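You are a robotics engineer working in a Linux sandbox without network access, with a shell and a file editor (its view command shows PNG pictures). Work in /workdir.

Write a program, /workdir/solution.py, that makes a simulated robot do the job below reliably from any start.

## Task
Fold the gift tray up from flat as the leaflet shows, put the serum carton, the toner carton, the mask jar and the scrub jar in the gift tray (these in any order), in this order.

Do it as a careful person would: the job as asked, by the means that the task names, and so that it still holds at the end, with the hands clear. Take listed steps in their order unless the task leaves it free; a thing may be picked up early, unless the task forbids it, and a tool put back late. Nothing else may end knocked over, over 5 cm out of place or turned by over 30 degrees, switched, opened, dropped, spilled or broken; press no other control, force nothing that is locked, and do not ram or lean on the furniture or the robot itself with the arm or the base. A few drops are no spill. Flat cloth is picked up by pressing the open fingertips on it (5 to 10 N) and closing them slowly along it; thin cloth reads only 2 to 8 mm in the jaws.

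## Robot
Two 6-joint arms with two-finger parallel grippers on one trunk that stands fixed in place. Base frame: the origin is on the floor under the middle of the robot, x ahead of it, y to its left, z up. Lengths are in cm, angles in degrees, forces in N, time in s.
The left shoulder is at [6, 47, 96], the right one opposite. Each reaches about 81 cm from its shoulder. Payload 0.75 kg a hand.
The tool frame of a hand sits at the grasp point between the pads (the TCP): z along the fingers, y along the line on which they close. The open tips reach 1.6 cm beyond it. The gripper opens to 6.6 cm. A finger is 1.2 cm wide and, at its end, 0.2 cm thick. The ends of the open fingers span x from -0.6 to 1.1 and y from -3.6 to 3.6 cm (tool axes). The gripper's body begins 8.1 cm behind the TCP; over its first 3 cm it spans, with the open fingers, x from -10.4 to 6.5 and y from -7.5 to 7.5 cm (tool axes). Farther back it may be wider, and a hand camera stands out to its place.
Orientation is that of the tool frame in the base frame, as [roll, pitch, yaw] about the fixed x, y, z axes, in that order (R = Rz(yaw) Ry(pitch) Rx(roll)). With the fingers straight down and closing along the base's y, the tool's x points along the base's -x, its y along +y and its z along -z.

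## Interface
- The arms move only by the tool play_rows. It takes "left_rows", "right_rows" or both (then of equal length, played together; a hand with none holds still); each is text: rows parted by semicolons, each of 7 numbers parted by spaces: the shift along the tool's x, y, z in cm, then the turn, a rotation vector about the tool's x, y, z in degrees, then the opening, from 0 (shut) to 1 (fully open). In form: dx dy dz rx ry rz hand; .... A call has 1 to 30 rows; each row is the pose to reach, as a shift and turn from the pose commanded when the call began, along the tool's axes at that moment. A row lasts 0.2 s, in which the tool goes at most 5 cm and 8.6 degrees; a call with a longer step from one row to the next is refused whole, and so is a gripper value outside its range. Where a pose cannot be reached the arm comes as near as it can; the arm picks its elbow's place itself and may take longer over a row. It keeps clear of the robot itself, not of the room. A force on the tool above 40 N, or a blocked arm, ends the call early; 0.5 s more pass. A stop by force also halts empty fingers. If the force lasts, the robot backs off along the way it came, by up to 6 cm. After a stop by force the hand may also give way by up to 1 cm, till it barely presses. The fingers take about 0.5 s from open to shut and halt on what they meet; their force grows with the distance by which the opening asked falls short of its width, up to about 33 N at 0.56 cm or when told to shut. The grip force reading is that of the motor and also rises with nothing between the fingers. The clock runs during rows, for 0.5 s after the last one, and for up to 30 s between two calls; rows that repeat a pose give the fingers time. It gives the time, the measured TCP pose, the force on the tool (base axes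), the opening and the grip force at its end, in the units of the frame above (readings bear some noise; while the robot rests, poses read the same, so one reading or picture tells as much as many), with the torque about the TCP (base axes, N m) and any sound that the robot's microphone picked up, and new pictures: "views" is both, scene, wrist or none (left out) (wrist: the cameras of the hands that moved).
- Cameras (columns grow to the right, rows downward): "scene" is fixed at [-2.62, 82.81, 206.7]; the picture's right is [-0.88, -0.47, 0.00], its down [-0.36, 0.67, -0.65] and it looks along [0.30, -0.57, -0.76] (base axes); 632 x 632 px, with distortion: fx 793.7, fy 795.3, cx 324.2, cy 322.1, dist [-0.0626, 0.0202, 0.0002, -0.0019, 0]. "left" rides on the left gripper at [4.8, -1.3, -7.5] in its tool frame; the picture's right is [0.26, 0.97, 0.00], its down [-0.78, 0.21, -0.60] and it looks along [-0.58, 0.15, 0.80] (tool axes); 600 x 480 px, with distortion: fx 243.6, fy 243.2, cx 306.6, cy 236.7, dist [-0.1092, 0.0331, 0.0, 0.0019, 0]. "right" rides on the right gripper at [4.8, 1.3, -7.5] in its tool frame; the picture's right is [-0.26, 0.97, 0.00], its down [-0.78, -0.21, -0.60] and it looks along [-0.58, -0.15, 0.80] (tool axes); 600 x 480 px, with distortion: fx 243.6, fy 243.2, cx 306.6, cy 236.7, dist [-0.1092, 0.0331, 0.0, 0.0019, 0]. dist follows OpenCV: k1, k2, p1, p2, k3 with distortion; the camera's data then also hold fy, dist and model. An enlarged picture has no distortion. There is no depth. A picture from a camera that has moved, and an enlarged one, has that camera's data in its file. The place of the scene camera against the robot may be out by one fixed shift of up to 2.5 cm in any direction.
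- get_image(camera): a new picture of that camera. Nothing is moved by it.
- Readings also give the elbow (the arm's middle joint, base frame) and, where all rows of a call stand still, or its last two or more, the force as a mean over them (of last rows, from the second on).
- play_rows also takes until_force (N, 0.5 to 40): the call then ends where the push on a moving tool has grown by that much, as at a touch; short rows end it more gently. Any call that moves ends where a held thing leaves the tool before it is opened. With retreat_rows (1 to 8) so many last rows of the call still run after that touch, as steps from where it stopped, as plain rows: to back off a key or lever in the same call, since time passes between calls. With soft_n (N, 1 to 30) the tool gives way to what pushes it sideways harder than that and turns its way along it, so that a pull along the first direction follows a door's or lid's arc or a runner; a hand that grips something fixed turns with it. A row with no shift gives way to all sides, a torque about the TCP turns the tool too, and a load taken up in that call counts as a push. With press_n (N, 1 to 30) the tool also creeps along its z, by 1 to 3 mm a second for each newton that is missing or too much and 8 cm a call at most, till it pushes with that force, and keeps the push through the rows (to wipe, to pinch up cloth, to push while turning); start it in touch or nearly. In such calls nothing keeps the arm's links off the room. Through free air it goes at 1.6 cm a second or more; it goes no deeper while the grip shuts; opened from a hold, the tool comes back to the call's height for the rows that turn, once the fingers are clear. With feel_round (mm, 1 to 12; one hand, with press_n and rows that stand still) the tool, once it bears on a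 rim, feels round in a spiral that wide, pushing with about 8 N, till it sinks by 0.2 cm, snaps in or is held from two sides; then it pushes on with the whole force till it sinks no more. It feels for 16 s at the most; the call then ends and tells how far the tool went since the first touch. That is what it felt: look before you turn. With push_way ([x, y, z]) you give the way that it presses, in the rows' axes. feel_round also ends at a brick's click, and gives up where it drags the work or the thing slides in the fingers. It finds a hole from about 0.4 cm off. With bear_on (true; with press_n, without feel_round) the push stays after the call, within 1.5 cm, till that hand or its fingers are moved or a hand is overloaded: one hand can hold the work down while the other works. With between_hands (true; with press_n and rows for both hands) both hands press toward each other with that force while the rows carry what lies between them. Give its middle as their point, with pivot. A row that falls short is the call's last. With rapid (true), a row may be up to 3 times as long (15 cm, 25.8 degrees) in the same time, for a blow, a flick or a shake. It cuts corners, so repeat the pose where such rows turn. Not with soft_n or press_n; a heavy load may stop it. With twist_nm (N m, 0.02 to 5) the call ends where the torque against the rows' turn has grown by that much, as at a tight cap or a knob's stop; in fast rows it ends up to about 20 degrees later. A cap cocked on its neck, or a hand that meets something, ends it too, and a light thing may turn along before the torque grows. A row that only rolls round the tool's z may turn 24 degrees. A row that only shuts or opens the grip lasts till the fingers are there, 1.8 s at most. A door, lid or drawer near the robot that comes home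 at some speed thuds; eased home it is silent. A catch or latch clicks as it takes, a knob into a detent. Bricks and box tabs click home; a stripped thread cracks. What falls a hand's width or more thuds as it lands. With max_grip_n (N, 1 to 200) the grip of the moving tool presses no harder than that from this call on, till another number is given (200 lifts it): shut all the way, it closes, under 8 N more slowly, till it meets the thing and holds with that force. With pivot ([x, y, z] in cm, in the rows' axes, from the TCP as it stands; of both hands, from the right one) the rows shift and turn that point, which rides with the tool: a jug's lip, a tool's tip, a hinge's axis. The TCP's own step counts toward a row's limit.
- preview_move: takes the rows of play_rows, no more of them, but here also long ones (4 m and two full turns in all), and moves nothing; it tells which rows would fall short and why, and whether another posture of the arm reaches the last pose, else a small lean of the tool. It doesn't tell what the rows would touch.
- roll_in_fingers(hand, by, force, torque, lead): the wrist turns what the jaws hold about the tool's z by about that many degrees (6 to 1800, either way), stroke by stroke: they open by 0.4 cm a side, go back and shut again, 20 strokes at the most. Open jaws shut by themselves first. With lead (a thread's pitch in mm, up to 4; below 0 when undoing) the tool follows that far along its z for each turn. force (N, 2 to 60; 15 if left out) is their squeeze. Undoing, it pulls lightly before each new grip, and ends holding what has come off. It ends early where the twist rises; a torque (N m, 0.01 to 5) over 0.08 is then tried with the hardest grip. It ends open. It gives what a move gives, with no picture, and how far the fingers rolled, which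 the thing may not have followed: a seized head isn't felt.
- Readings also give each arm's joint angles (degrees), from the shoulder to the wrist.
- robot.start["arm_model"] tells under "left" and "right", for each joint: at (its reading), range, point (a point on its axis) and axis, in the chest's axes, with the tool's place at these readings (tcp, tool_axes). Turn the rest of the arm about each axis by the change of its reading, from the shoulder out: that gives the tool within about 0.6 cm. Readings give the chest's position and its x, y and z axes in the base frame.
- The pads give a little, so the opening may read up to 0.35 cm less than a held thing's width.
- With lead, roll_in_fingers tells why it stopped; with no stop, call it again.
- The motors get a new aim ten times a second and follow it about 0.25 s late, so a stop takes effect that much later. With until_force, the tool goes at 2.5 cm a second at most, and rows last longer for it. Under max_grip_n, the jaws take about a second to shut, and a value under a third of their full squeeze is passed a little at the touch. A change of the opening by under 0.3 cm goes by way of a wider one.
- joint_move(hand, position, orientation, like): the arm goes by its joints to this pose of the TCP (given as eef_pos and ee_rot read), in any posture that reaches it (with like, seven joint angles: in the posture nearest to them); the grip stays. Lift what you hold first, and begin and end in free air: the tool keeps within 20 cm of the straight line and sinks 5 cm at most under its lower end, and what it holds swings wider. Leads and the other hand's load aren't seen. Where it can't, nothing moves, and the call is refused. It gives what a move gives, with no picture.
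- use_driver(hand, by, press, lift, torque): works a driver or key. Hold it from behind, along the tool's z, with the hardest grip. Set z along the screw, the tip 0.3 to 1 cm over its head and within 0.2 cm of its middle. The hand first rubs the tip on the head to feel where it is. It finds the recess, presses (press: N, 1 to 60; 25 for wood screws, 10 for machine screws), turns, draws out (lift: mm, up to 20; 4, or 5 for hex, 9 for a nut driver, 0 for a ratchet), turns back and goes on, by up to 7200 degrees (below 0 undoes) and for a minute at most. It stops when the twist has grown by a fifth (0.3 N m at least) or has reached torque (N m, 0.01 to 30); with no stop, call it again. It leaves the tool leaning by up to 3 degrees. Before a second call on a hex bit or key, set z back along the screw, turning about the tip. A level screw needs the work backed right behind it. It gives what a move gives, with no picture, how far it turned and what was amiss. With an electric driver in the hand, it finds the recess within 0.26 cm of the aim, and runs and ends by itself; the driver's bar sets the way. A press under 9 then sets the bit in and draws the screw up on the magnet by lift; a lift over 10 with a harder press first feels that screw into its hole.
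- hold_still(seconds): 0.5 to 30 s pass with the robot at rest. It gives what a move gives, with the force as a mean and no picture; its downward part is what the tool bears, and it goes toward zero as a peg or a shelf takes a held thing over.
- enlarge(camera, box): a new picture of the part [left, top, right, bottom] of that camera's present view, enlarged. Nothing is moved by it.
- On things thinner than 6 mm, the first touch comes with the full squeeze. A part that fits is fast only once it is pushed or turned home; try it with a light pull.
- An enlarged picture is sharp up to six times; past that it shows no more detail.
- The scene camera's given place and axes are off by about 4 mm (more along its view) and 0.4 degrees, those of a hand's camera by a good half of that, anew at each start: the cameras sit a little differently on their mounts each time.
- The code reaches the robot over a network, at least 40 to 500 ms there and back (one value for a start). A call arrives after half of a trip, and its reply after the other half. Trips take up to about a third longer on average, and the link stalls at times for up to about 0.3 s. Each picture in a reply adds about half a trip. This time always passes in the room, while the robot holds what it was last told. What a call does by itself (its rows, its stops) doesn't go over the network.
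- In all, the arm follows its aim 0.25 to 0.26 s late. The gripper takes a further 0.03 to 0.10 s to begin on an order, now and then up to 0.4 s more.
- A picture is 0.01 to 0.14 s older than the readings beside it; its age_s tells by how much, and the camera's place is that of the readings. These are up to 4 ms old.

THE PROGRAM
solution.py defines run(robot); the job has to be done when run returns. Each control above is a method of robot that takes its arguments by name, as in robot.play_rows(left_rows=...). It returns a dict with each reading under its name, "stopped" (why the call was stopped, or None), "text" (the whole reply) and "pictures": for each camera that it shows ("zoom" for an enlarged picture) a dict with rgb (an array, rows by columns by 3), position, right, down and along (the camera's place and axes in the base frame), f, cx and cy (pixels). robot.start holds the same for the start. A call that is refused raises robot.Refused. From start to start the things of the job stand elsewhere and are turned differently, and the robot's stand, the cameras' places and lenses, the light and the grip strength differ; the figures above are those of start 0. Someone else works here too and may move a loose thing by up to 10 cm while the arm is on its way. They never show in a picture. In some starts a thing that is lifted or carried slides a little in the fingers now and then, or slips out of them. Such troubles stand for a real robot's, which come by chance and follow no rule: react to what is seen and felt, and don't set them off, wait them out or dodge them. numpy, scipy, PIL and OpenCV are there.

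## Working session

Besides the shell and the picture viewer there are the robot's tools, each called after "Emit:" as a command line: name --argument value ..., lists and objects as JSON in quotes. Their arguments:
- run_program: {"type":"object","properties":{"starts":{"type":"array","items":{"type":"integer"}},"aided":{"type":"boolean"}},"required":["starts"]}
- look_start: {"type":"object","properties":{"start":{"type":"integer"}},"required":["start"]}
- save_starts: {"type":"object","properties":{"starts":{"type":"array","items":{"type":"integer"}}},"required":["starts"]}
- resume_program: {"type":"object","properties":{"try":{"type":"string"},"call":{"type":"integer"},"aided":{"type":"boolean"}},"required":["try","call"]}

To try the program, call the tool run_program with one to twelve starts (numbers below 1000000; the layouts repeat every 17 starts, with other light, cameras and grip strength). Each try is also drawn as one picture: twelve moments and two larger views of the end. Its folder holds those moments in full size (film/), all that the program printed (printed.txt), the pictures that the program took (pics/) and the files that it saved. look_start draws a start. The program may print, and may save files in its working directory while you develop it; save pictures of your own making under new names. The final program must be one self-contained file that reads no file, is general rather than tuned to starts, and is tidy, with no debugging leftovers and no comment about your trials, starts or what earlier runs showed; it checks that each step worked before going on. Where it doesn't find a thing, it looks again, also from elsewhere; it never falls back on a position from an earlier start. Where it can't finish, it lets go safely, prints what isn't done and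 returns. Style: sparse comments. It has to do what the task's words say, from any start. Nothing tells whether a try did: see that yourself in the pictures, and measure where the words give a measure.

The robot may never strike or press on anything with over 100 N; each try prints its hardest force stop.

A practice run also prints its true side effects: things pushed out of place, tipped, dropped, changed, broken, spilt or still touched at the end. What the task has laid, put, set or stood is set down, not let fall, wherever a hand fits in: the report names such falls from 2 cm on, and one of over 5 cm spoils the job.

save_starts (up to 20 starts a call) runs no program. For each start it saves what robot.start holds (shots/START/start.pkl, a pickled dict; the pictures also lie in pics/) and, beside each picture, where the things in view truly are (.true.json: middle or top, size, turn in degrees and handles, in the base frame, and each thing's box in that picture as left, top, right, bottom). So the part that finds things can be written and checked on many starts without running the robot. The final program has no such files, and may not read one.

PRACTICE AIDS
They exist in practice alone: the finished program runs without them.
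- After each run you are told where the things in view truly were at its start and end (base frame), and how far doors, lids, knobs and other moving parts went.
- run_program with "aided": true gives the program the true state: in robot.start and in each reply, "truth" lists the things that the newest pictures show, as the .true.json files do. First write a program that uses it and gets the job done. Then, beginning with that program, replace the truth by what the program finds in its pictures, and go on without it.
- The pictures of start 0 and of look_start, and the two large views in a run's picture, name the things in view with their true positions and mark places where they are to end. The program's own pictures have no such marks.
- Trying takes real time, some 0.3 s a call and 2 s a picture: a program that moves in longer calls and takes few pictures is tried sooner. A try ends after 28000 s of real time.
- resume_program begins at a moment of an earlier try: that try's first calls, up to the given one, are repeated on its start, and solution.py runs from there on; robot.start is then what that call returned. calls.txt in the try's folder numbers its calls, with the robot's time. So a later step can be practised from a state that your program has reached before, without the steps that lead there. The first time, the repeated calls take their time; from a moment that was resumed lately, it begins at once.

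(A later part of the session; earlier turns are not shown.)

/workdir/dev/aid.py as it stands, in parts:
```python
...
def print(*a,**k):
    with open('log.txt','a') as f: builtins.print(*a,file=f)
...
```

```bash
cd /workdir; cat > /tmp/crops.py <<'E'
import json,glob,sys
from PIL import Image
names=sys.argv[1].split(','); out=[]
for n in names:
    row=[]
    for cam in ('scene','left','right'):
        for i in range(17):
            for t in json.load(open(f'shots/{i}/pics/000_{cam}.true.json'))['things']:
                if t['name']==n:
                    b=t.get('box') or t.get('picture_box')
                    im=Image.open(f'shots/{i}/pics/000_{cam}.png').convert('RGB')
                    cx,cy=(b[0]+b[2])/2,(b[1]+b[3])/2; r=max(b[2]-b[0],b[3]-b[1])*1.1+4
                    row.append(im.crop((int(cx-r),int(cy-r),int(cx+r),int(cy+r))).resize((120,120),Image.BICUBIC))
    out.append(row)
import math
rows=[]
for r in out:
    k=int(sys.argv[2]); r=r[:k//2]+r[len(r)-k//2:] if len(r)>k else r
    rows+=[r[i:i+12] for i in range(0,len(r),12)]
W=Image.new('RGB',(1440,120*len(rows)))
for j,r in enumerate(rows):
    for i,im in enumerate(r): W.paste(im,(120*i,120*j))
W.save('/tmp/m.png')
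E
python3 -c "
import json;print(json.load(open('shots/7/pics/000_scene.true.json'))['things'][1:4])"; python3 /tmp/crops.py "mask jar,scrub jar,serum carton,toner carton" 24
```

```text
[{'name': 'serum carton', 'centre': [33.0, 35.6, 76.3], 'size': [10.0, 3.5, 3.5], 'yaw': 27.0, 'tilt': 9, 'foot_top_z': [74.0, 78.6], 'box': [112, 202, 160, 252]}, {'name': 'gift tray inside', 'top': [39.0, -2.1, 75.1], 'size': [20.7, 11.6], 'yaw': -90.0}, {'name': 'toner carton', 'centre': [47.7, -38.5, 76.5], 'size': [10.0, 3.5, 3.5], 'yaw': -43.0, 'tilt': 9, 'foot_top_z': [74.0, 79.0], 'box': [439, 439, 510, 471]}]Traceback (most recent call last):
  File "/tmp/crops.py", line 12, in <module>
    cx,cy=(b[0]+b[2])/2,(b[1]+b[3])/2; r=max(b[2]-b[0],b[3]-b[1])*1.1+4
           ~^^^
TypeError: 'NoneType' object is not subscriptable
```

View /tmp/m.png

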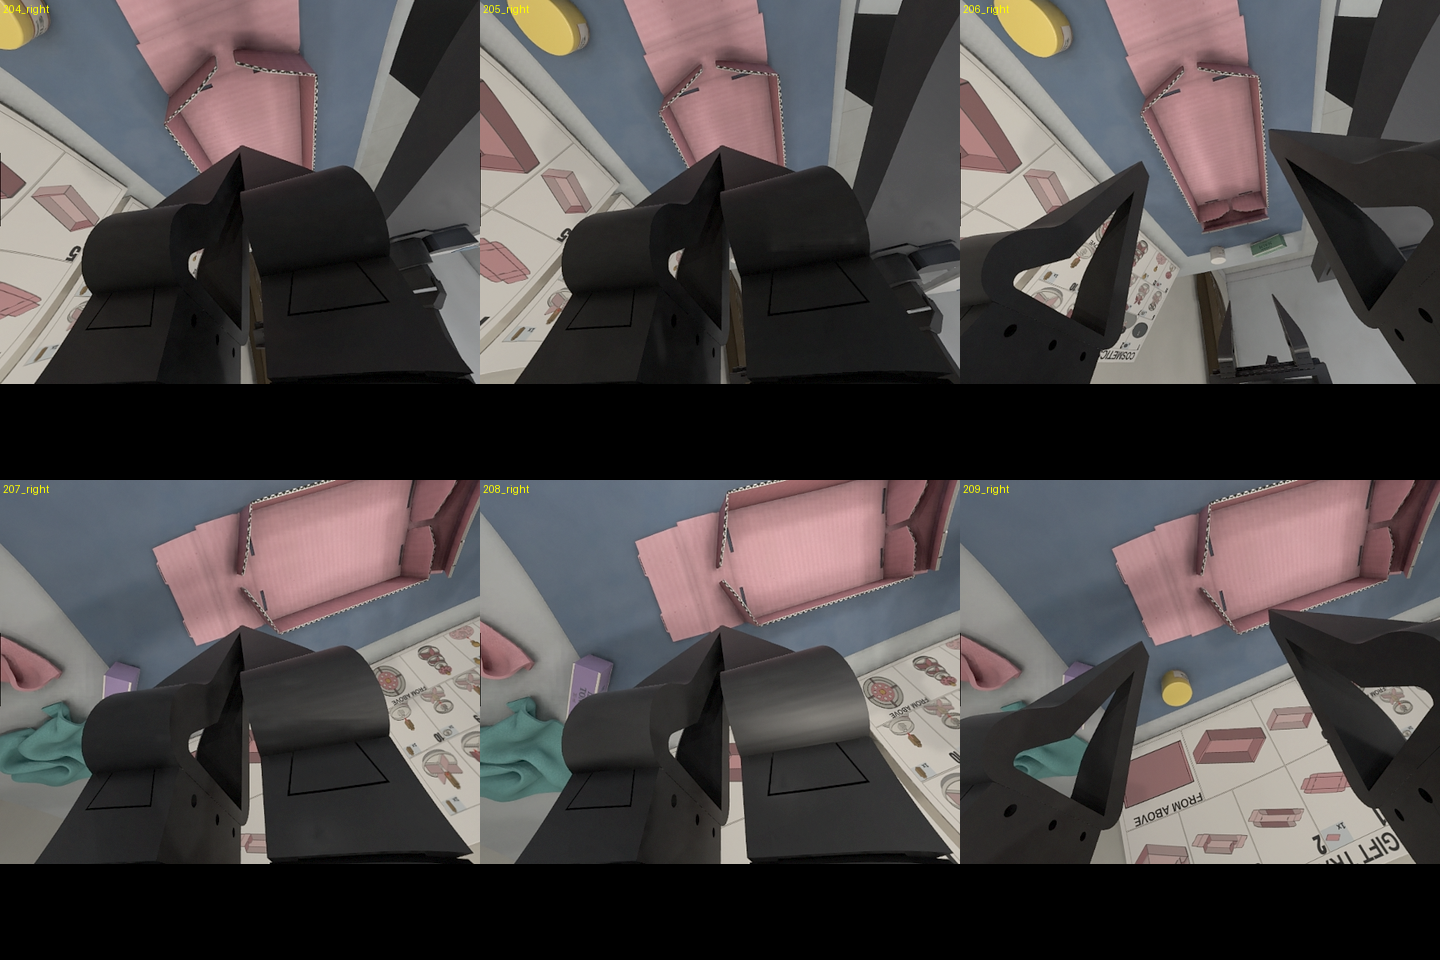

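```bash
cd /workdir; sed -i "s/if t\['name'\]==n:/if t['name']==n and t.get('box'):/" /tmp/crops.py; python3 /tmp/crops.py "mask jar,scrub jar,serum carton,toner carton" 24 && echo ok
```

```text
ok
```

View /tmp/m.png

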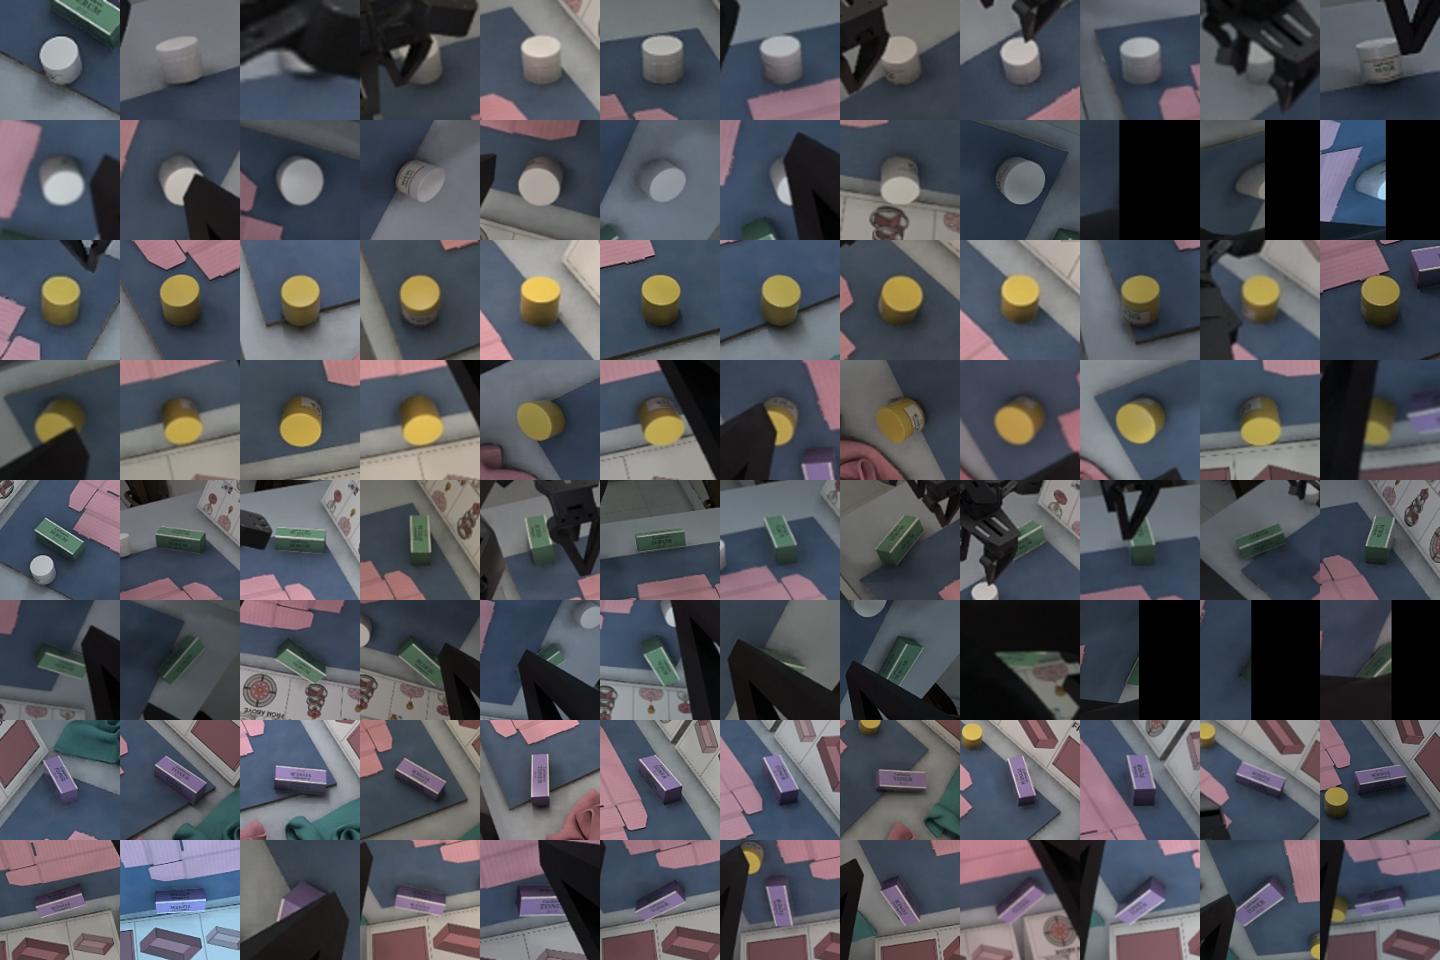

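```bash
cd /workdir; cat > /tmp/col.py <<'E'
import json,pickle,numpy as np,cv2
np.set_printoptions(precision=2,suppress=True,linewidth=200)
def proj(c,P):
    d=np.atleast_2d(P)-np.array(c['position']); x=d@c['right']/(d@c['along']); y=d@c['down']/(d@c['along'])
    k1,k2,p1,p2,k3=c['dist']; r=x*x+y*y; s=1+k1*r+k2*r*r
    return np.c_[c['cx']+c['f']*x*s,c['cy']+c['fy']*y*s]
R={}
for i in range(17):
    st=pickle.load(open(f'shots/{i}/start.pkl','rb'))
    T={}
    for cam in('left','right','scene'):
        for t in json.load(open(f'shots/{i}/pics/000_{cam}.true.json'))['things']: T[t['name']]=t
    for cam in('scene','left','right'):
        c=st['pictures'][cam]; im=cv2.GaussianBlur(c['rgb'].astype(np.float32),(0,0),1)+4
        L=np.log(im); f=np.dstack([L[...,0]-L[...,1],L[...,2]-L[...,1],im.max(2)])
        c0=np.array(T['gift tray']['centre'])
        def med(P,thr=45):
            q=proj(c,P).round().astype(int); ok=(q[:,0]>=0)&(q[:,0]<im.shape[1])&(q[:,1]>=0)&(q[:,1]<im.shape[0])
            v=f[q[ok,1],q[ok,0]]; v=v[v[:,2]>thr]
            return np.median(v,0) if len(v)>len(P)*0.15 else np.full(3,np.nan)
        g=lambda us,vs,z: c0+np.array([(u,v,z) for u in us for v in vs])
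        o={'pink':med(g(np.arange(-5,6),np.arange(-16,17),0)),'blue':med(np.r_[g(np.arange(-11,15),np.r_[27:33,-33:-27],0),g([15,16,17],np.arange(-25,25),0)]),'table':med(g(np.arange(-14,15),np.arange(40,48),-.9))}
        for n in('serum carton','toner carton','scrub jar','mask jar'):
            o[n]=med(np.array(T[n]['centre'])+np.array([(u,v,1.8) for u in np.arange(-1,1.1,.25) for v in np.arange(-1,1.1,.25)])) if cam=='scene' and n in T else np.full(3,np.nan)
        for k,v in o.items(): R.setdefault(k,[]).append(v)
R={k:np.array(v) for k,v in R.items()}
for k,v in R.items():
    d=np.c_[v[:,:2]-R['blue'][:,:2],v[:,2]/R['blue'][:,2]]
    print(k,'abs',*np.nanpercentile(v,[0,10,50,90,100],0).T); print('   rel',*np.nanpercentile(d,[0,10,50,90,100],0).T)
E
python3 /tmp/col.py 2>&1 | grep -v Warn
```

```text
pink abs [-0.03  0.25  0.29  0.34  0.38] [-0.    0.03  0.09  0.13  0.22] [ 60.85 147.82 176.71 200.05 224.48]
   rel [0.17 0.46 0.48 0.49 0.5 ] [-0.17 -0.13 -0.12 -0.12 -0.11] [0.51 1.66 1.89 2.12 2.33]
blue abs [-0.44 -0.22 -0.19 -0.14 -0.09] [0.12 0.16 0.21 0.25 0.35] [ 72.01  76.49  89.79 115.46 146.39]
   rel [0. 0. 0. 0. 0.] [0. 0. 0. 0. 0.] [1. 1. 1. 1. 1.]
table abs [-0.12 -0.09 -0.06 -0.01  0.01] [-0.04 -0.01  0.04  0.07  0.1 ] [ 46.36 101.17 123.95 148.31 164.92]
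   rel [0.12 0.13 0.13 0.14 0.16] [-0.19 -0.18 -0.17 -0.16 -0.15] [0.49 1.21 1.34 1.46 1.5 ]
serum carton abs [-0.34 -0.28 -0.21 -0.04 -0.01] [-0.27 -0.18 -0.09  0.01  0.21] [ 53.31  69.44 107.99 136.08 152.63]
   rel [-0.15 -0.12  0.    0.14  0.15] [-0.39 -0.38 -0.31 -0.18 -0.04] [0.62 0.72 1.08 1.39 1.42]
toner carton abs [-0.14 -0.04  0.05  0.12  0.18] [0.09 0.12 0.22 0.26 0.3 ] [ 94.99 116.14 135.59 162.41 180.15]
   rel [0.02 0.18 0.24 0.29 0.31] [-0.15 -0.13  0.01  0.06  0.1 ] [1.   1.21 1.43 1.6  1.67]
scrub jar abs [-0.19 -0.07  0.09  0.15  0.17] [-0.75 -0.7  -0.53  0.12  0.23] [ 52.6   68.36 139.71 203.85 239.97]
   rel [0.01 0.12 0.28 0.32 0.34] [-0.92 -0.89 -0.7  -0.11 -0.  ] [0.47 0.76 1.41 2.27 2.37]
mask jar abs [-0.06 -0.05 -0.01  0.05  0.07] [-0.07 -0.04  0.02  0.05  0.05] [ 56.93  79.89 153.59 195.54 216.86]
   rel [0.14 0.15 0.18 0.19 0.2 ] [-0.22 -0.22 -0.21 -0.17 -0.16] [0.47 0.98 1.59 1.99 2.02]
```

```bash
cd /workdir; ls; ls src dev runs | head -150; wc -l src/*; cat mk2; cat pr; cat kk
```

```text
dev
kk
mk
mk2
mont
pics
pr
runs
shots
solution.py
src
start0
dev:
aid.py
arm.py
com.py
e1.py
e10.py
e11.py
e12.py
e13.py
e14.py
e15.py
e16.py
e17.py
e18.py
e19.py
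e2.py
e20.py
e21.py
e22.py
e23.py
e24.py
e25.py
e26.py
e27.py
e28.py
e29.py
e3.py
e30.py
e31.py
e32.py
e4.py
e5.py
e6.py
e7.py
e8.py
e9.py
fake.py
fold.py
k1.py
k2.py
kin.py
lib0.py
res16.py
res7.py
rig.py

runs:
002_start16
003_start1
004_start1
005_start1
005_start7
006_start7
007_start1
008_start1
008_start7
009_start1
010_start1
011_start1
012_start1
013_start1
014_start1
015_start1
016_start1
017_start1
018_start1
019_start1
020_start2
021_start2
022_start2
023_start2
024_start2
025_start2
026_start2
027_start2
028_start16
029_start16
030_start16
031_start16
032_start16
033_start16
034_start16
034_start7
035_start16
036_start16
037_start16
038_start16
039_start7
040_start7
041_start7
042_start7
043_start7
044_start7
045_start7
046_start7
047_start7
048_start7
049_start7
050_start7
051_start7
052_start7
053_start7
054_start7
055_start7
056_start12
056_start2
056_start7
056_start9
057_start7
058_start12
058_start7

src:
a_kin.py
b_model.py
c_fold.py
  263 src/a_kin.py
   19 src/b_model.py
  304 src/c_fold.py
  586 total
#!/bin/bash
cd /workdir; cat src/a_kin.py src/b_model.py src/c_fold.py dev/res${RES:-16}.py dev/aid.py "$@" > solution.py
#!/bin/bash
# pr RUN PATTERN
grep -E "${2:-.}" $(ls /workdir/runs/$1*/log.txt /workdir/runs/$1*/*/log.txt /workdir/runs/$1*/printed.txt 2>/dev/null | sort | head -1) | sed -e 's/ q5=[0-9]*//' -e 's/\. \+/ /g' -e 's/\[ \+/[/g' -e 's/  */ /g' | cut -c1-${W:-200}
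#!/bin/bash
cd /workdir; cat src/a_kin.py src/b_model.py src/c_fold.py dev/res7.py dev/aid.py dev/fake.py dev/k2.py > /tmp/k.py; python3 /tmp/k.py "$@"
```

```bash
cd /workdir; cat src/a_kin.py src/b_model.py
```

```text
"""Folds the gift tray up from its flat blank and packs the two cartons and the two jars into it."""
import re

import cv2
import numpy as np
from scipy.spatial.transform import Rotation as Rot

LEFT, RIGHT = 1, -1
FRONT, BACK = -1, 1
SIDES = {LEFT: 'left', RIGHT: 'right'}
JOINTS = [0, 1, 3, 4, 5, 6]
STIFFNESS = np.array([70, 265, 227, 10, 37, 10.0])  # N m per radian
OPEN = 6.6
DOWN = np.diag([-1.0, 1.0, -1.0])
UP = np.array([0, 0, 1.0])


class Trouble(Exception):
    """A move could not be made as planned; the step may be tried again."""


class GiveUp(Exception):
    """The job cannot be finished."""


def sin(degrees):
    return np.sin(np.radians(degrees))


def cos(degrees):
    return np.cos(np.radians(degrees))


def turn(axis, degrees):
    x, y, z = axis
    K = np.array([[0, -z, y], [z, 0, -x], [-y, x, 0]])
    return np.eye(3) + sin(degrees) * K + (1 - cos(degrees)) * K @ K


def Rx(degrees):
    return turn((1, 0, 0), degrees)


def Ry(degrees):
    return turn((0, 1, 0), degrees)


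def Rz(degrees):
    return turn((0, 0, 1), degrees)


def rotvec(R):
    return np.degrees(cv2.Rodrigues(R)[0].ravel())


def rotation(vector):
    return cv2.Rodrigues(np.radians(np.asarray(vector, float)))[0]


# ---------------------------------------------------------------- arms

class Arm:
    def __init__(self, model, chest):
        self.at = np.array(model['at'])[JOINTS]
        self.range = np.array(model['range'])[JOINTS]
        self.axis = np.array(model['axis'])[JOINTS]
        self.axis /= np.linalg.norm(self.axis, axis=1)[:, None]
        self.point = np.array(model['point'])[JOINTS] + chest
        self.tcp = np.array(model['tcp']) + chest
        self.tool = Rot.from_matrix(np.array(model['tool_axes']).T).as_matrix()

    def chain(self, q):
        R, t, axes, points = np.eye(3), np.zeros(3), [], []
        for axis, point, change in zip(self.axis, self.point, q - self.at):
            axis, point = R @ axis, R @ point + t
            axes.append(axis)
            points.append(point)
            Q = rotation(axis * change)
            R, t = Q @ R, Q @ (t - point) + point
        return R @ self.tcp + t, R @ self.tool, np.array(axes), np.array(points)

    def pose(self, q):
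        return self.chain(q)[:2]

    def solve(self, p, R, q):
        """Joint angles for a pose, near q; None where they are out of range or the wrist is nearly straight."""
        for _ in range(40):
            x, M, axes, points = self.chain(q)
            error = np.r_[p - x, 20 * np.radians(rotvec(R @ M.T))]
            if np.abs(error).max() < 0.003:
                inside = (q > self.range[:, 0] + 2).all() and (q < self.range[:, 1] - 2).all()
                return q if inside and q[4] > 8 else None
            J = np.vstack([np.cross(axes, x - points).T, 20 * axes.T])
            step = np.degrees(np.linalg.solve(J.T @ J + 0.05 * np.eye(6), J.T @ error))
            q = q + step * min(1, 25 / np.abs(step).max())
        return None

    def aim(self, q, way, wrench):
        """The pose to command so that the soft joints, moving this way under this load, come to q."""
        x, _, axes, points = self.chain(q)
        lever = np.einsum('ij,ij->i', np.cross(x - points, -UP), axes) / 50
        load = 0.35 * lever[1] + 0.65 * np.cross(points[4] - points[1], -UP) @ axes[1] / 50
        sag = np.array([0, 0.1 - 1.28 * load, -0.5, 0.04 - 1.2 * lever[3], -1.2 * lever[4], 0])
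        friction = np.array([0.22, 0.75 * load, 0.42, 0.12, 0.1, 0.22])
        torque = (np.cross(axes, x - points) @ wrench[:3] + axes @ wrench[3:]) / 100
        return self.pose(q + sag + friction * way + np.degrees(torque / STIFFNESS))


class Way:
    """A waypoint: the TCP's pose, the opening in cm, and a push to exert at a point beside the TCP."""

    def __init__(self, p, R, gap, push=(0, 0, 0), lever=(0, 0, 0), rows=1):
        self.p, self.R, self.gap, self.rows = np.array(p, float), R, gap, rows
        self.wrench = np.r_[push, np.cross(lever, push)]


def tip_offset(R, finger, gap):
    """From the TCP to the lowest corner of a fingertip; finger is its side on the tool's y."""
    return R @ [0.25, finger * gap / 2, 1.6] - UP * (0.7 * abs(R[2, 0]) + 0.1 * abs(R[2, 1]))


def tip(point, R, gap=0, finger=0, push=(0, 0, 0), rows=1):
    offset = tip_offset(R, finger, gap)
    return Way(point - offset, R, gap, push, offset, rows)


def hand_points(p, R, gap):
    """Points on the surface of a hand: fingers, rail, both cameras and motor."""
    points = []
    for back in np.arange(0, 9.8, 0.8):
        for x in (-0.6 - 0.3 * back, 0.25, 1.1 + 0.15 * back):
            for y in (gap / 2, gap / 2 + 0.2 + 0.23 * back):
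                points += [(x, y, 1.6 - back), (x, -y, 1.6 - back)]
    for low, high in (((-3, -7.5, -11), (3, 7.5, -8.1)), ((-10.6, -2.7, -15), (-3, 2.7, -8.1)),
                      ((3, -2.2, -10), (6.6, 2.2, -6.6)), ((-3.5, -3.5, -22), (3.5, 3.5, -11))):
        grid = np.meshgrid(*[np.linspace(a, b, int((b - a) / 1.8) + 2) for a, b in zip(low, high)])
        points += list(np.reshape(grid, (3, -1)).T)
    return p + np.array(points) @ R.T


class Hand:
    def __init__(self, side, start):
        self.name = SIDES[side]
        self.arm = Arm(start['arm_model'][self.name], np.array(start['chest position']))
        self.read(start)
        self.gap = min(OPEN, self.width)
        self.rest()

    def read(self, reply):
        self.p = np.array(reply[self.name + '_eef_pos'], float)
        self.R = Rot.from_euler('xyz', reply[self.name + '_ee_rot'], degrees=True).as_matrix()
        self.q = np.array(reply[self.name + '_joint angles'])[JOINTS]
        self.force = np.array(reply[self.name + '_contact_force'], float)
        self.width = reply[self.name + '_width']

    def rest(self, command=None):
        self.goal, self.way, self.wrench = self.q, np.zeros(6), np.zeros(6)
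        self.command = command or self.arm.aim(self.q, self.way, self.wrench)

    def tip(self, finger=0):
        return self.p + tip_offset(self.R, finger, self.width)

    def reaches(self, ways):
        q = self.arm.at
        for way in ways:
            q = self.arm.solve(way.p, way.R, q)
            if q is None or q[4] < 13:
                return False
        return True

    def plan(self, ways, step):
        """Joint angles, opening and wrench for each row on straight lines through the waypoints."""
        p, R = self.arm.pose(self.goal)
        q, gap, wrench, path = self.goal, self.gap, self.wrench, []
        for way in ways:
            spin = rotvec(R.T @ way.R)
            rows = int(np.ceil(max(np.linalg.norm(way.p - p) / step, np.linalg.norm(spin) / 7, way.rows,
                                   np.linalg.norm((way.wrench - wrench)[:3]) / 5)))
            for f in np.arange(1, rows + 1) / rows:
                q = self.arm.solve(p + (way.p - p) * f, R @ rotation(spin * f), q)
                if q is None:
                    raise Trouble(f'the {self.name} hand cannot reach {np.round(way.p, 1)}')
                path.append((q, gap + (way.gap - gap) * f, wrench + (way.wrench - wrench) * f))
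            p, R, gap, wrench = way.p, way.R, way.gap, way.wrench
        return path

    def commands(self, path):
        out = []
        for q, gap, self.wrench in path:
            self.way = np.clip(self.way + (q - self.goal) / 0.08, -1, 1)
            self.goal = q
            out.append((*self.arm.aim(q, self.way, self.wrench), gap))
        return out

    def spaced(self, commands):
        """The commands with more put between those that lie farther apart than a row may go."""
        (p0, R0), out = self.command, []
        for p, R, gap in commands:
            spin = rotvec(R0.T @ R)
            parts = int(max(np.linalg.norm(p - p0) / 4.8, np.linalg.norm(spin) / 8.3)) + 1
            out += [(p0 + (p - p0) * f, R0 @ rotation(spin * f), gap) for f in np.arange(1, parts + 1) / parts]
            p0, R0 = p, R
        return out

    def rows(self, commands):
        p0, R0 = self.command
        rows = [[*(R0.T @ (p - p0)), *rotvec(R0.T @ R), np.clip(gap / OPEN, 0, 1)] for p, R, gap in commands]
        self.command, self.gap = commands[-1][:2], commands[-1][2]
        return ';'.join(' '.join(f'{x:.3f}' for x in row) for row in rows)


class Rig:
    def __init__(self, robot):
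        self.robot = robot
        self.hands = {side: Hand(side, robot.start) for side in SIDES}
        self.adrift = False

    def call(self, control, **arguments):
        try:
            reply = getattr(self.robot, control)(**arguments)
        except self.robot.Refused as refusal:
            raise Trouble(str(refusal))
        if 'left_eef_pos' in reply:
            for hand in self.hands.values():
                hand.read(reply)
        return reply

    def jump(self, side, way):
        hand = self.hands[side]
        q = hand.arm.solve(way.p, way.R, hand.arm.at)
        if q is None:
            raise Trouble(f'the {hand.name} hand cannot reach {np.round(way.p, 1)}')
        self.call('joint_move', hand=hand.name, position=way.p.tolist(), like=np.insert(q, 2, 0).tolist(),
                  orientation=Rot.from_matrix(way.R).as_euler('xyz', degrees=True).tolist())
        hand.rest((way.p, way.R))

    def move(self, ways, step=3.5, carrying=False, **options):
        """Moves the hands, given as {side: waypoints}, together; returns the text of the replies."""
        paths = {self.hands[side]: self.hands[side].plan(some, step) for side, some in ways.items()}
        commands, text = {hand: hand.commands(path) for hand, path in paths.items()}, ''
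        while any(commands.values()):
            commands = {hand: hand.spaced(some or [(*hand.command, hand.gap)]) for hand, some in commands.items()}
            count = min(30, max(map(len, commands.values())))
            rows = {hand.name + '_rows': hand.rows((some + some[-1:] * count)[:count]) for hand, some in commands.items()}
            reply = self.call('play_rows', **rows, **options)
            text, stopped = text + reply['text'], reply['stopped']
            if stopped:
                self.adrift = True
                row = re.search(r'row (\d+)', stopped)
                if carrying or not row or 'left the tool' not in stopped:
                    for hand in self.hands.values():
                        hand.rest()
                    raise Trouble(stopped)
                # Card that springs out of the jaws ends the call and takes the push off both hands.
                count = int(row[1])
                for hand in self.hands.values():
                    some = commands.get(hand, [(*hand.command, hand.gap)])
                    commands[hand] = some + some[-1:] * max(0, count + 1 - len(some))
                    hand.command = hand.arm.aim(hand.q, np.zeros(6), np.zeros(6))
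            commands = {hand: some[count:] for hand, some in commands.items()}
        return text


# ---------------------------------------------------------------- the tray

HALF_WIDTH, HALF_LENGTH, WALL = 7.15, 12.55, 5.0


class Tray:
    def __init__(self, origin, yaw):
        self.origin, self.yaw, self.angle = np.array(origin, float), yaw, {}

    @property
    def axes(self):
        return Rz(self.yaw)

    def flap_edge(self, side):
        angles = np.cumsum([self.angle[part, side] for part in ('outer', 'top', 'inner')])
        lengths = np.array([5.15, 0.63, 4.82])
        return HALF_LENGTH + lengths @ cos(angles), 0.15 + lengths @ sin(angles)
```

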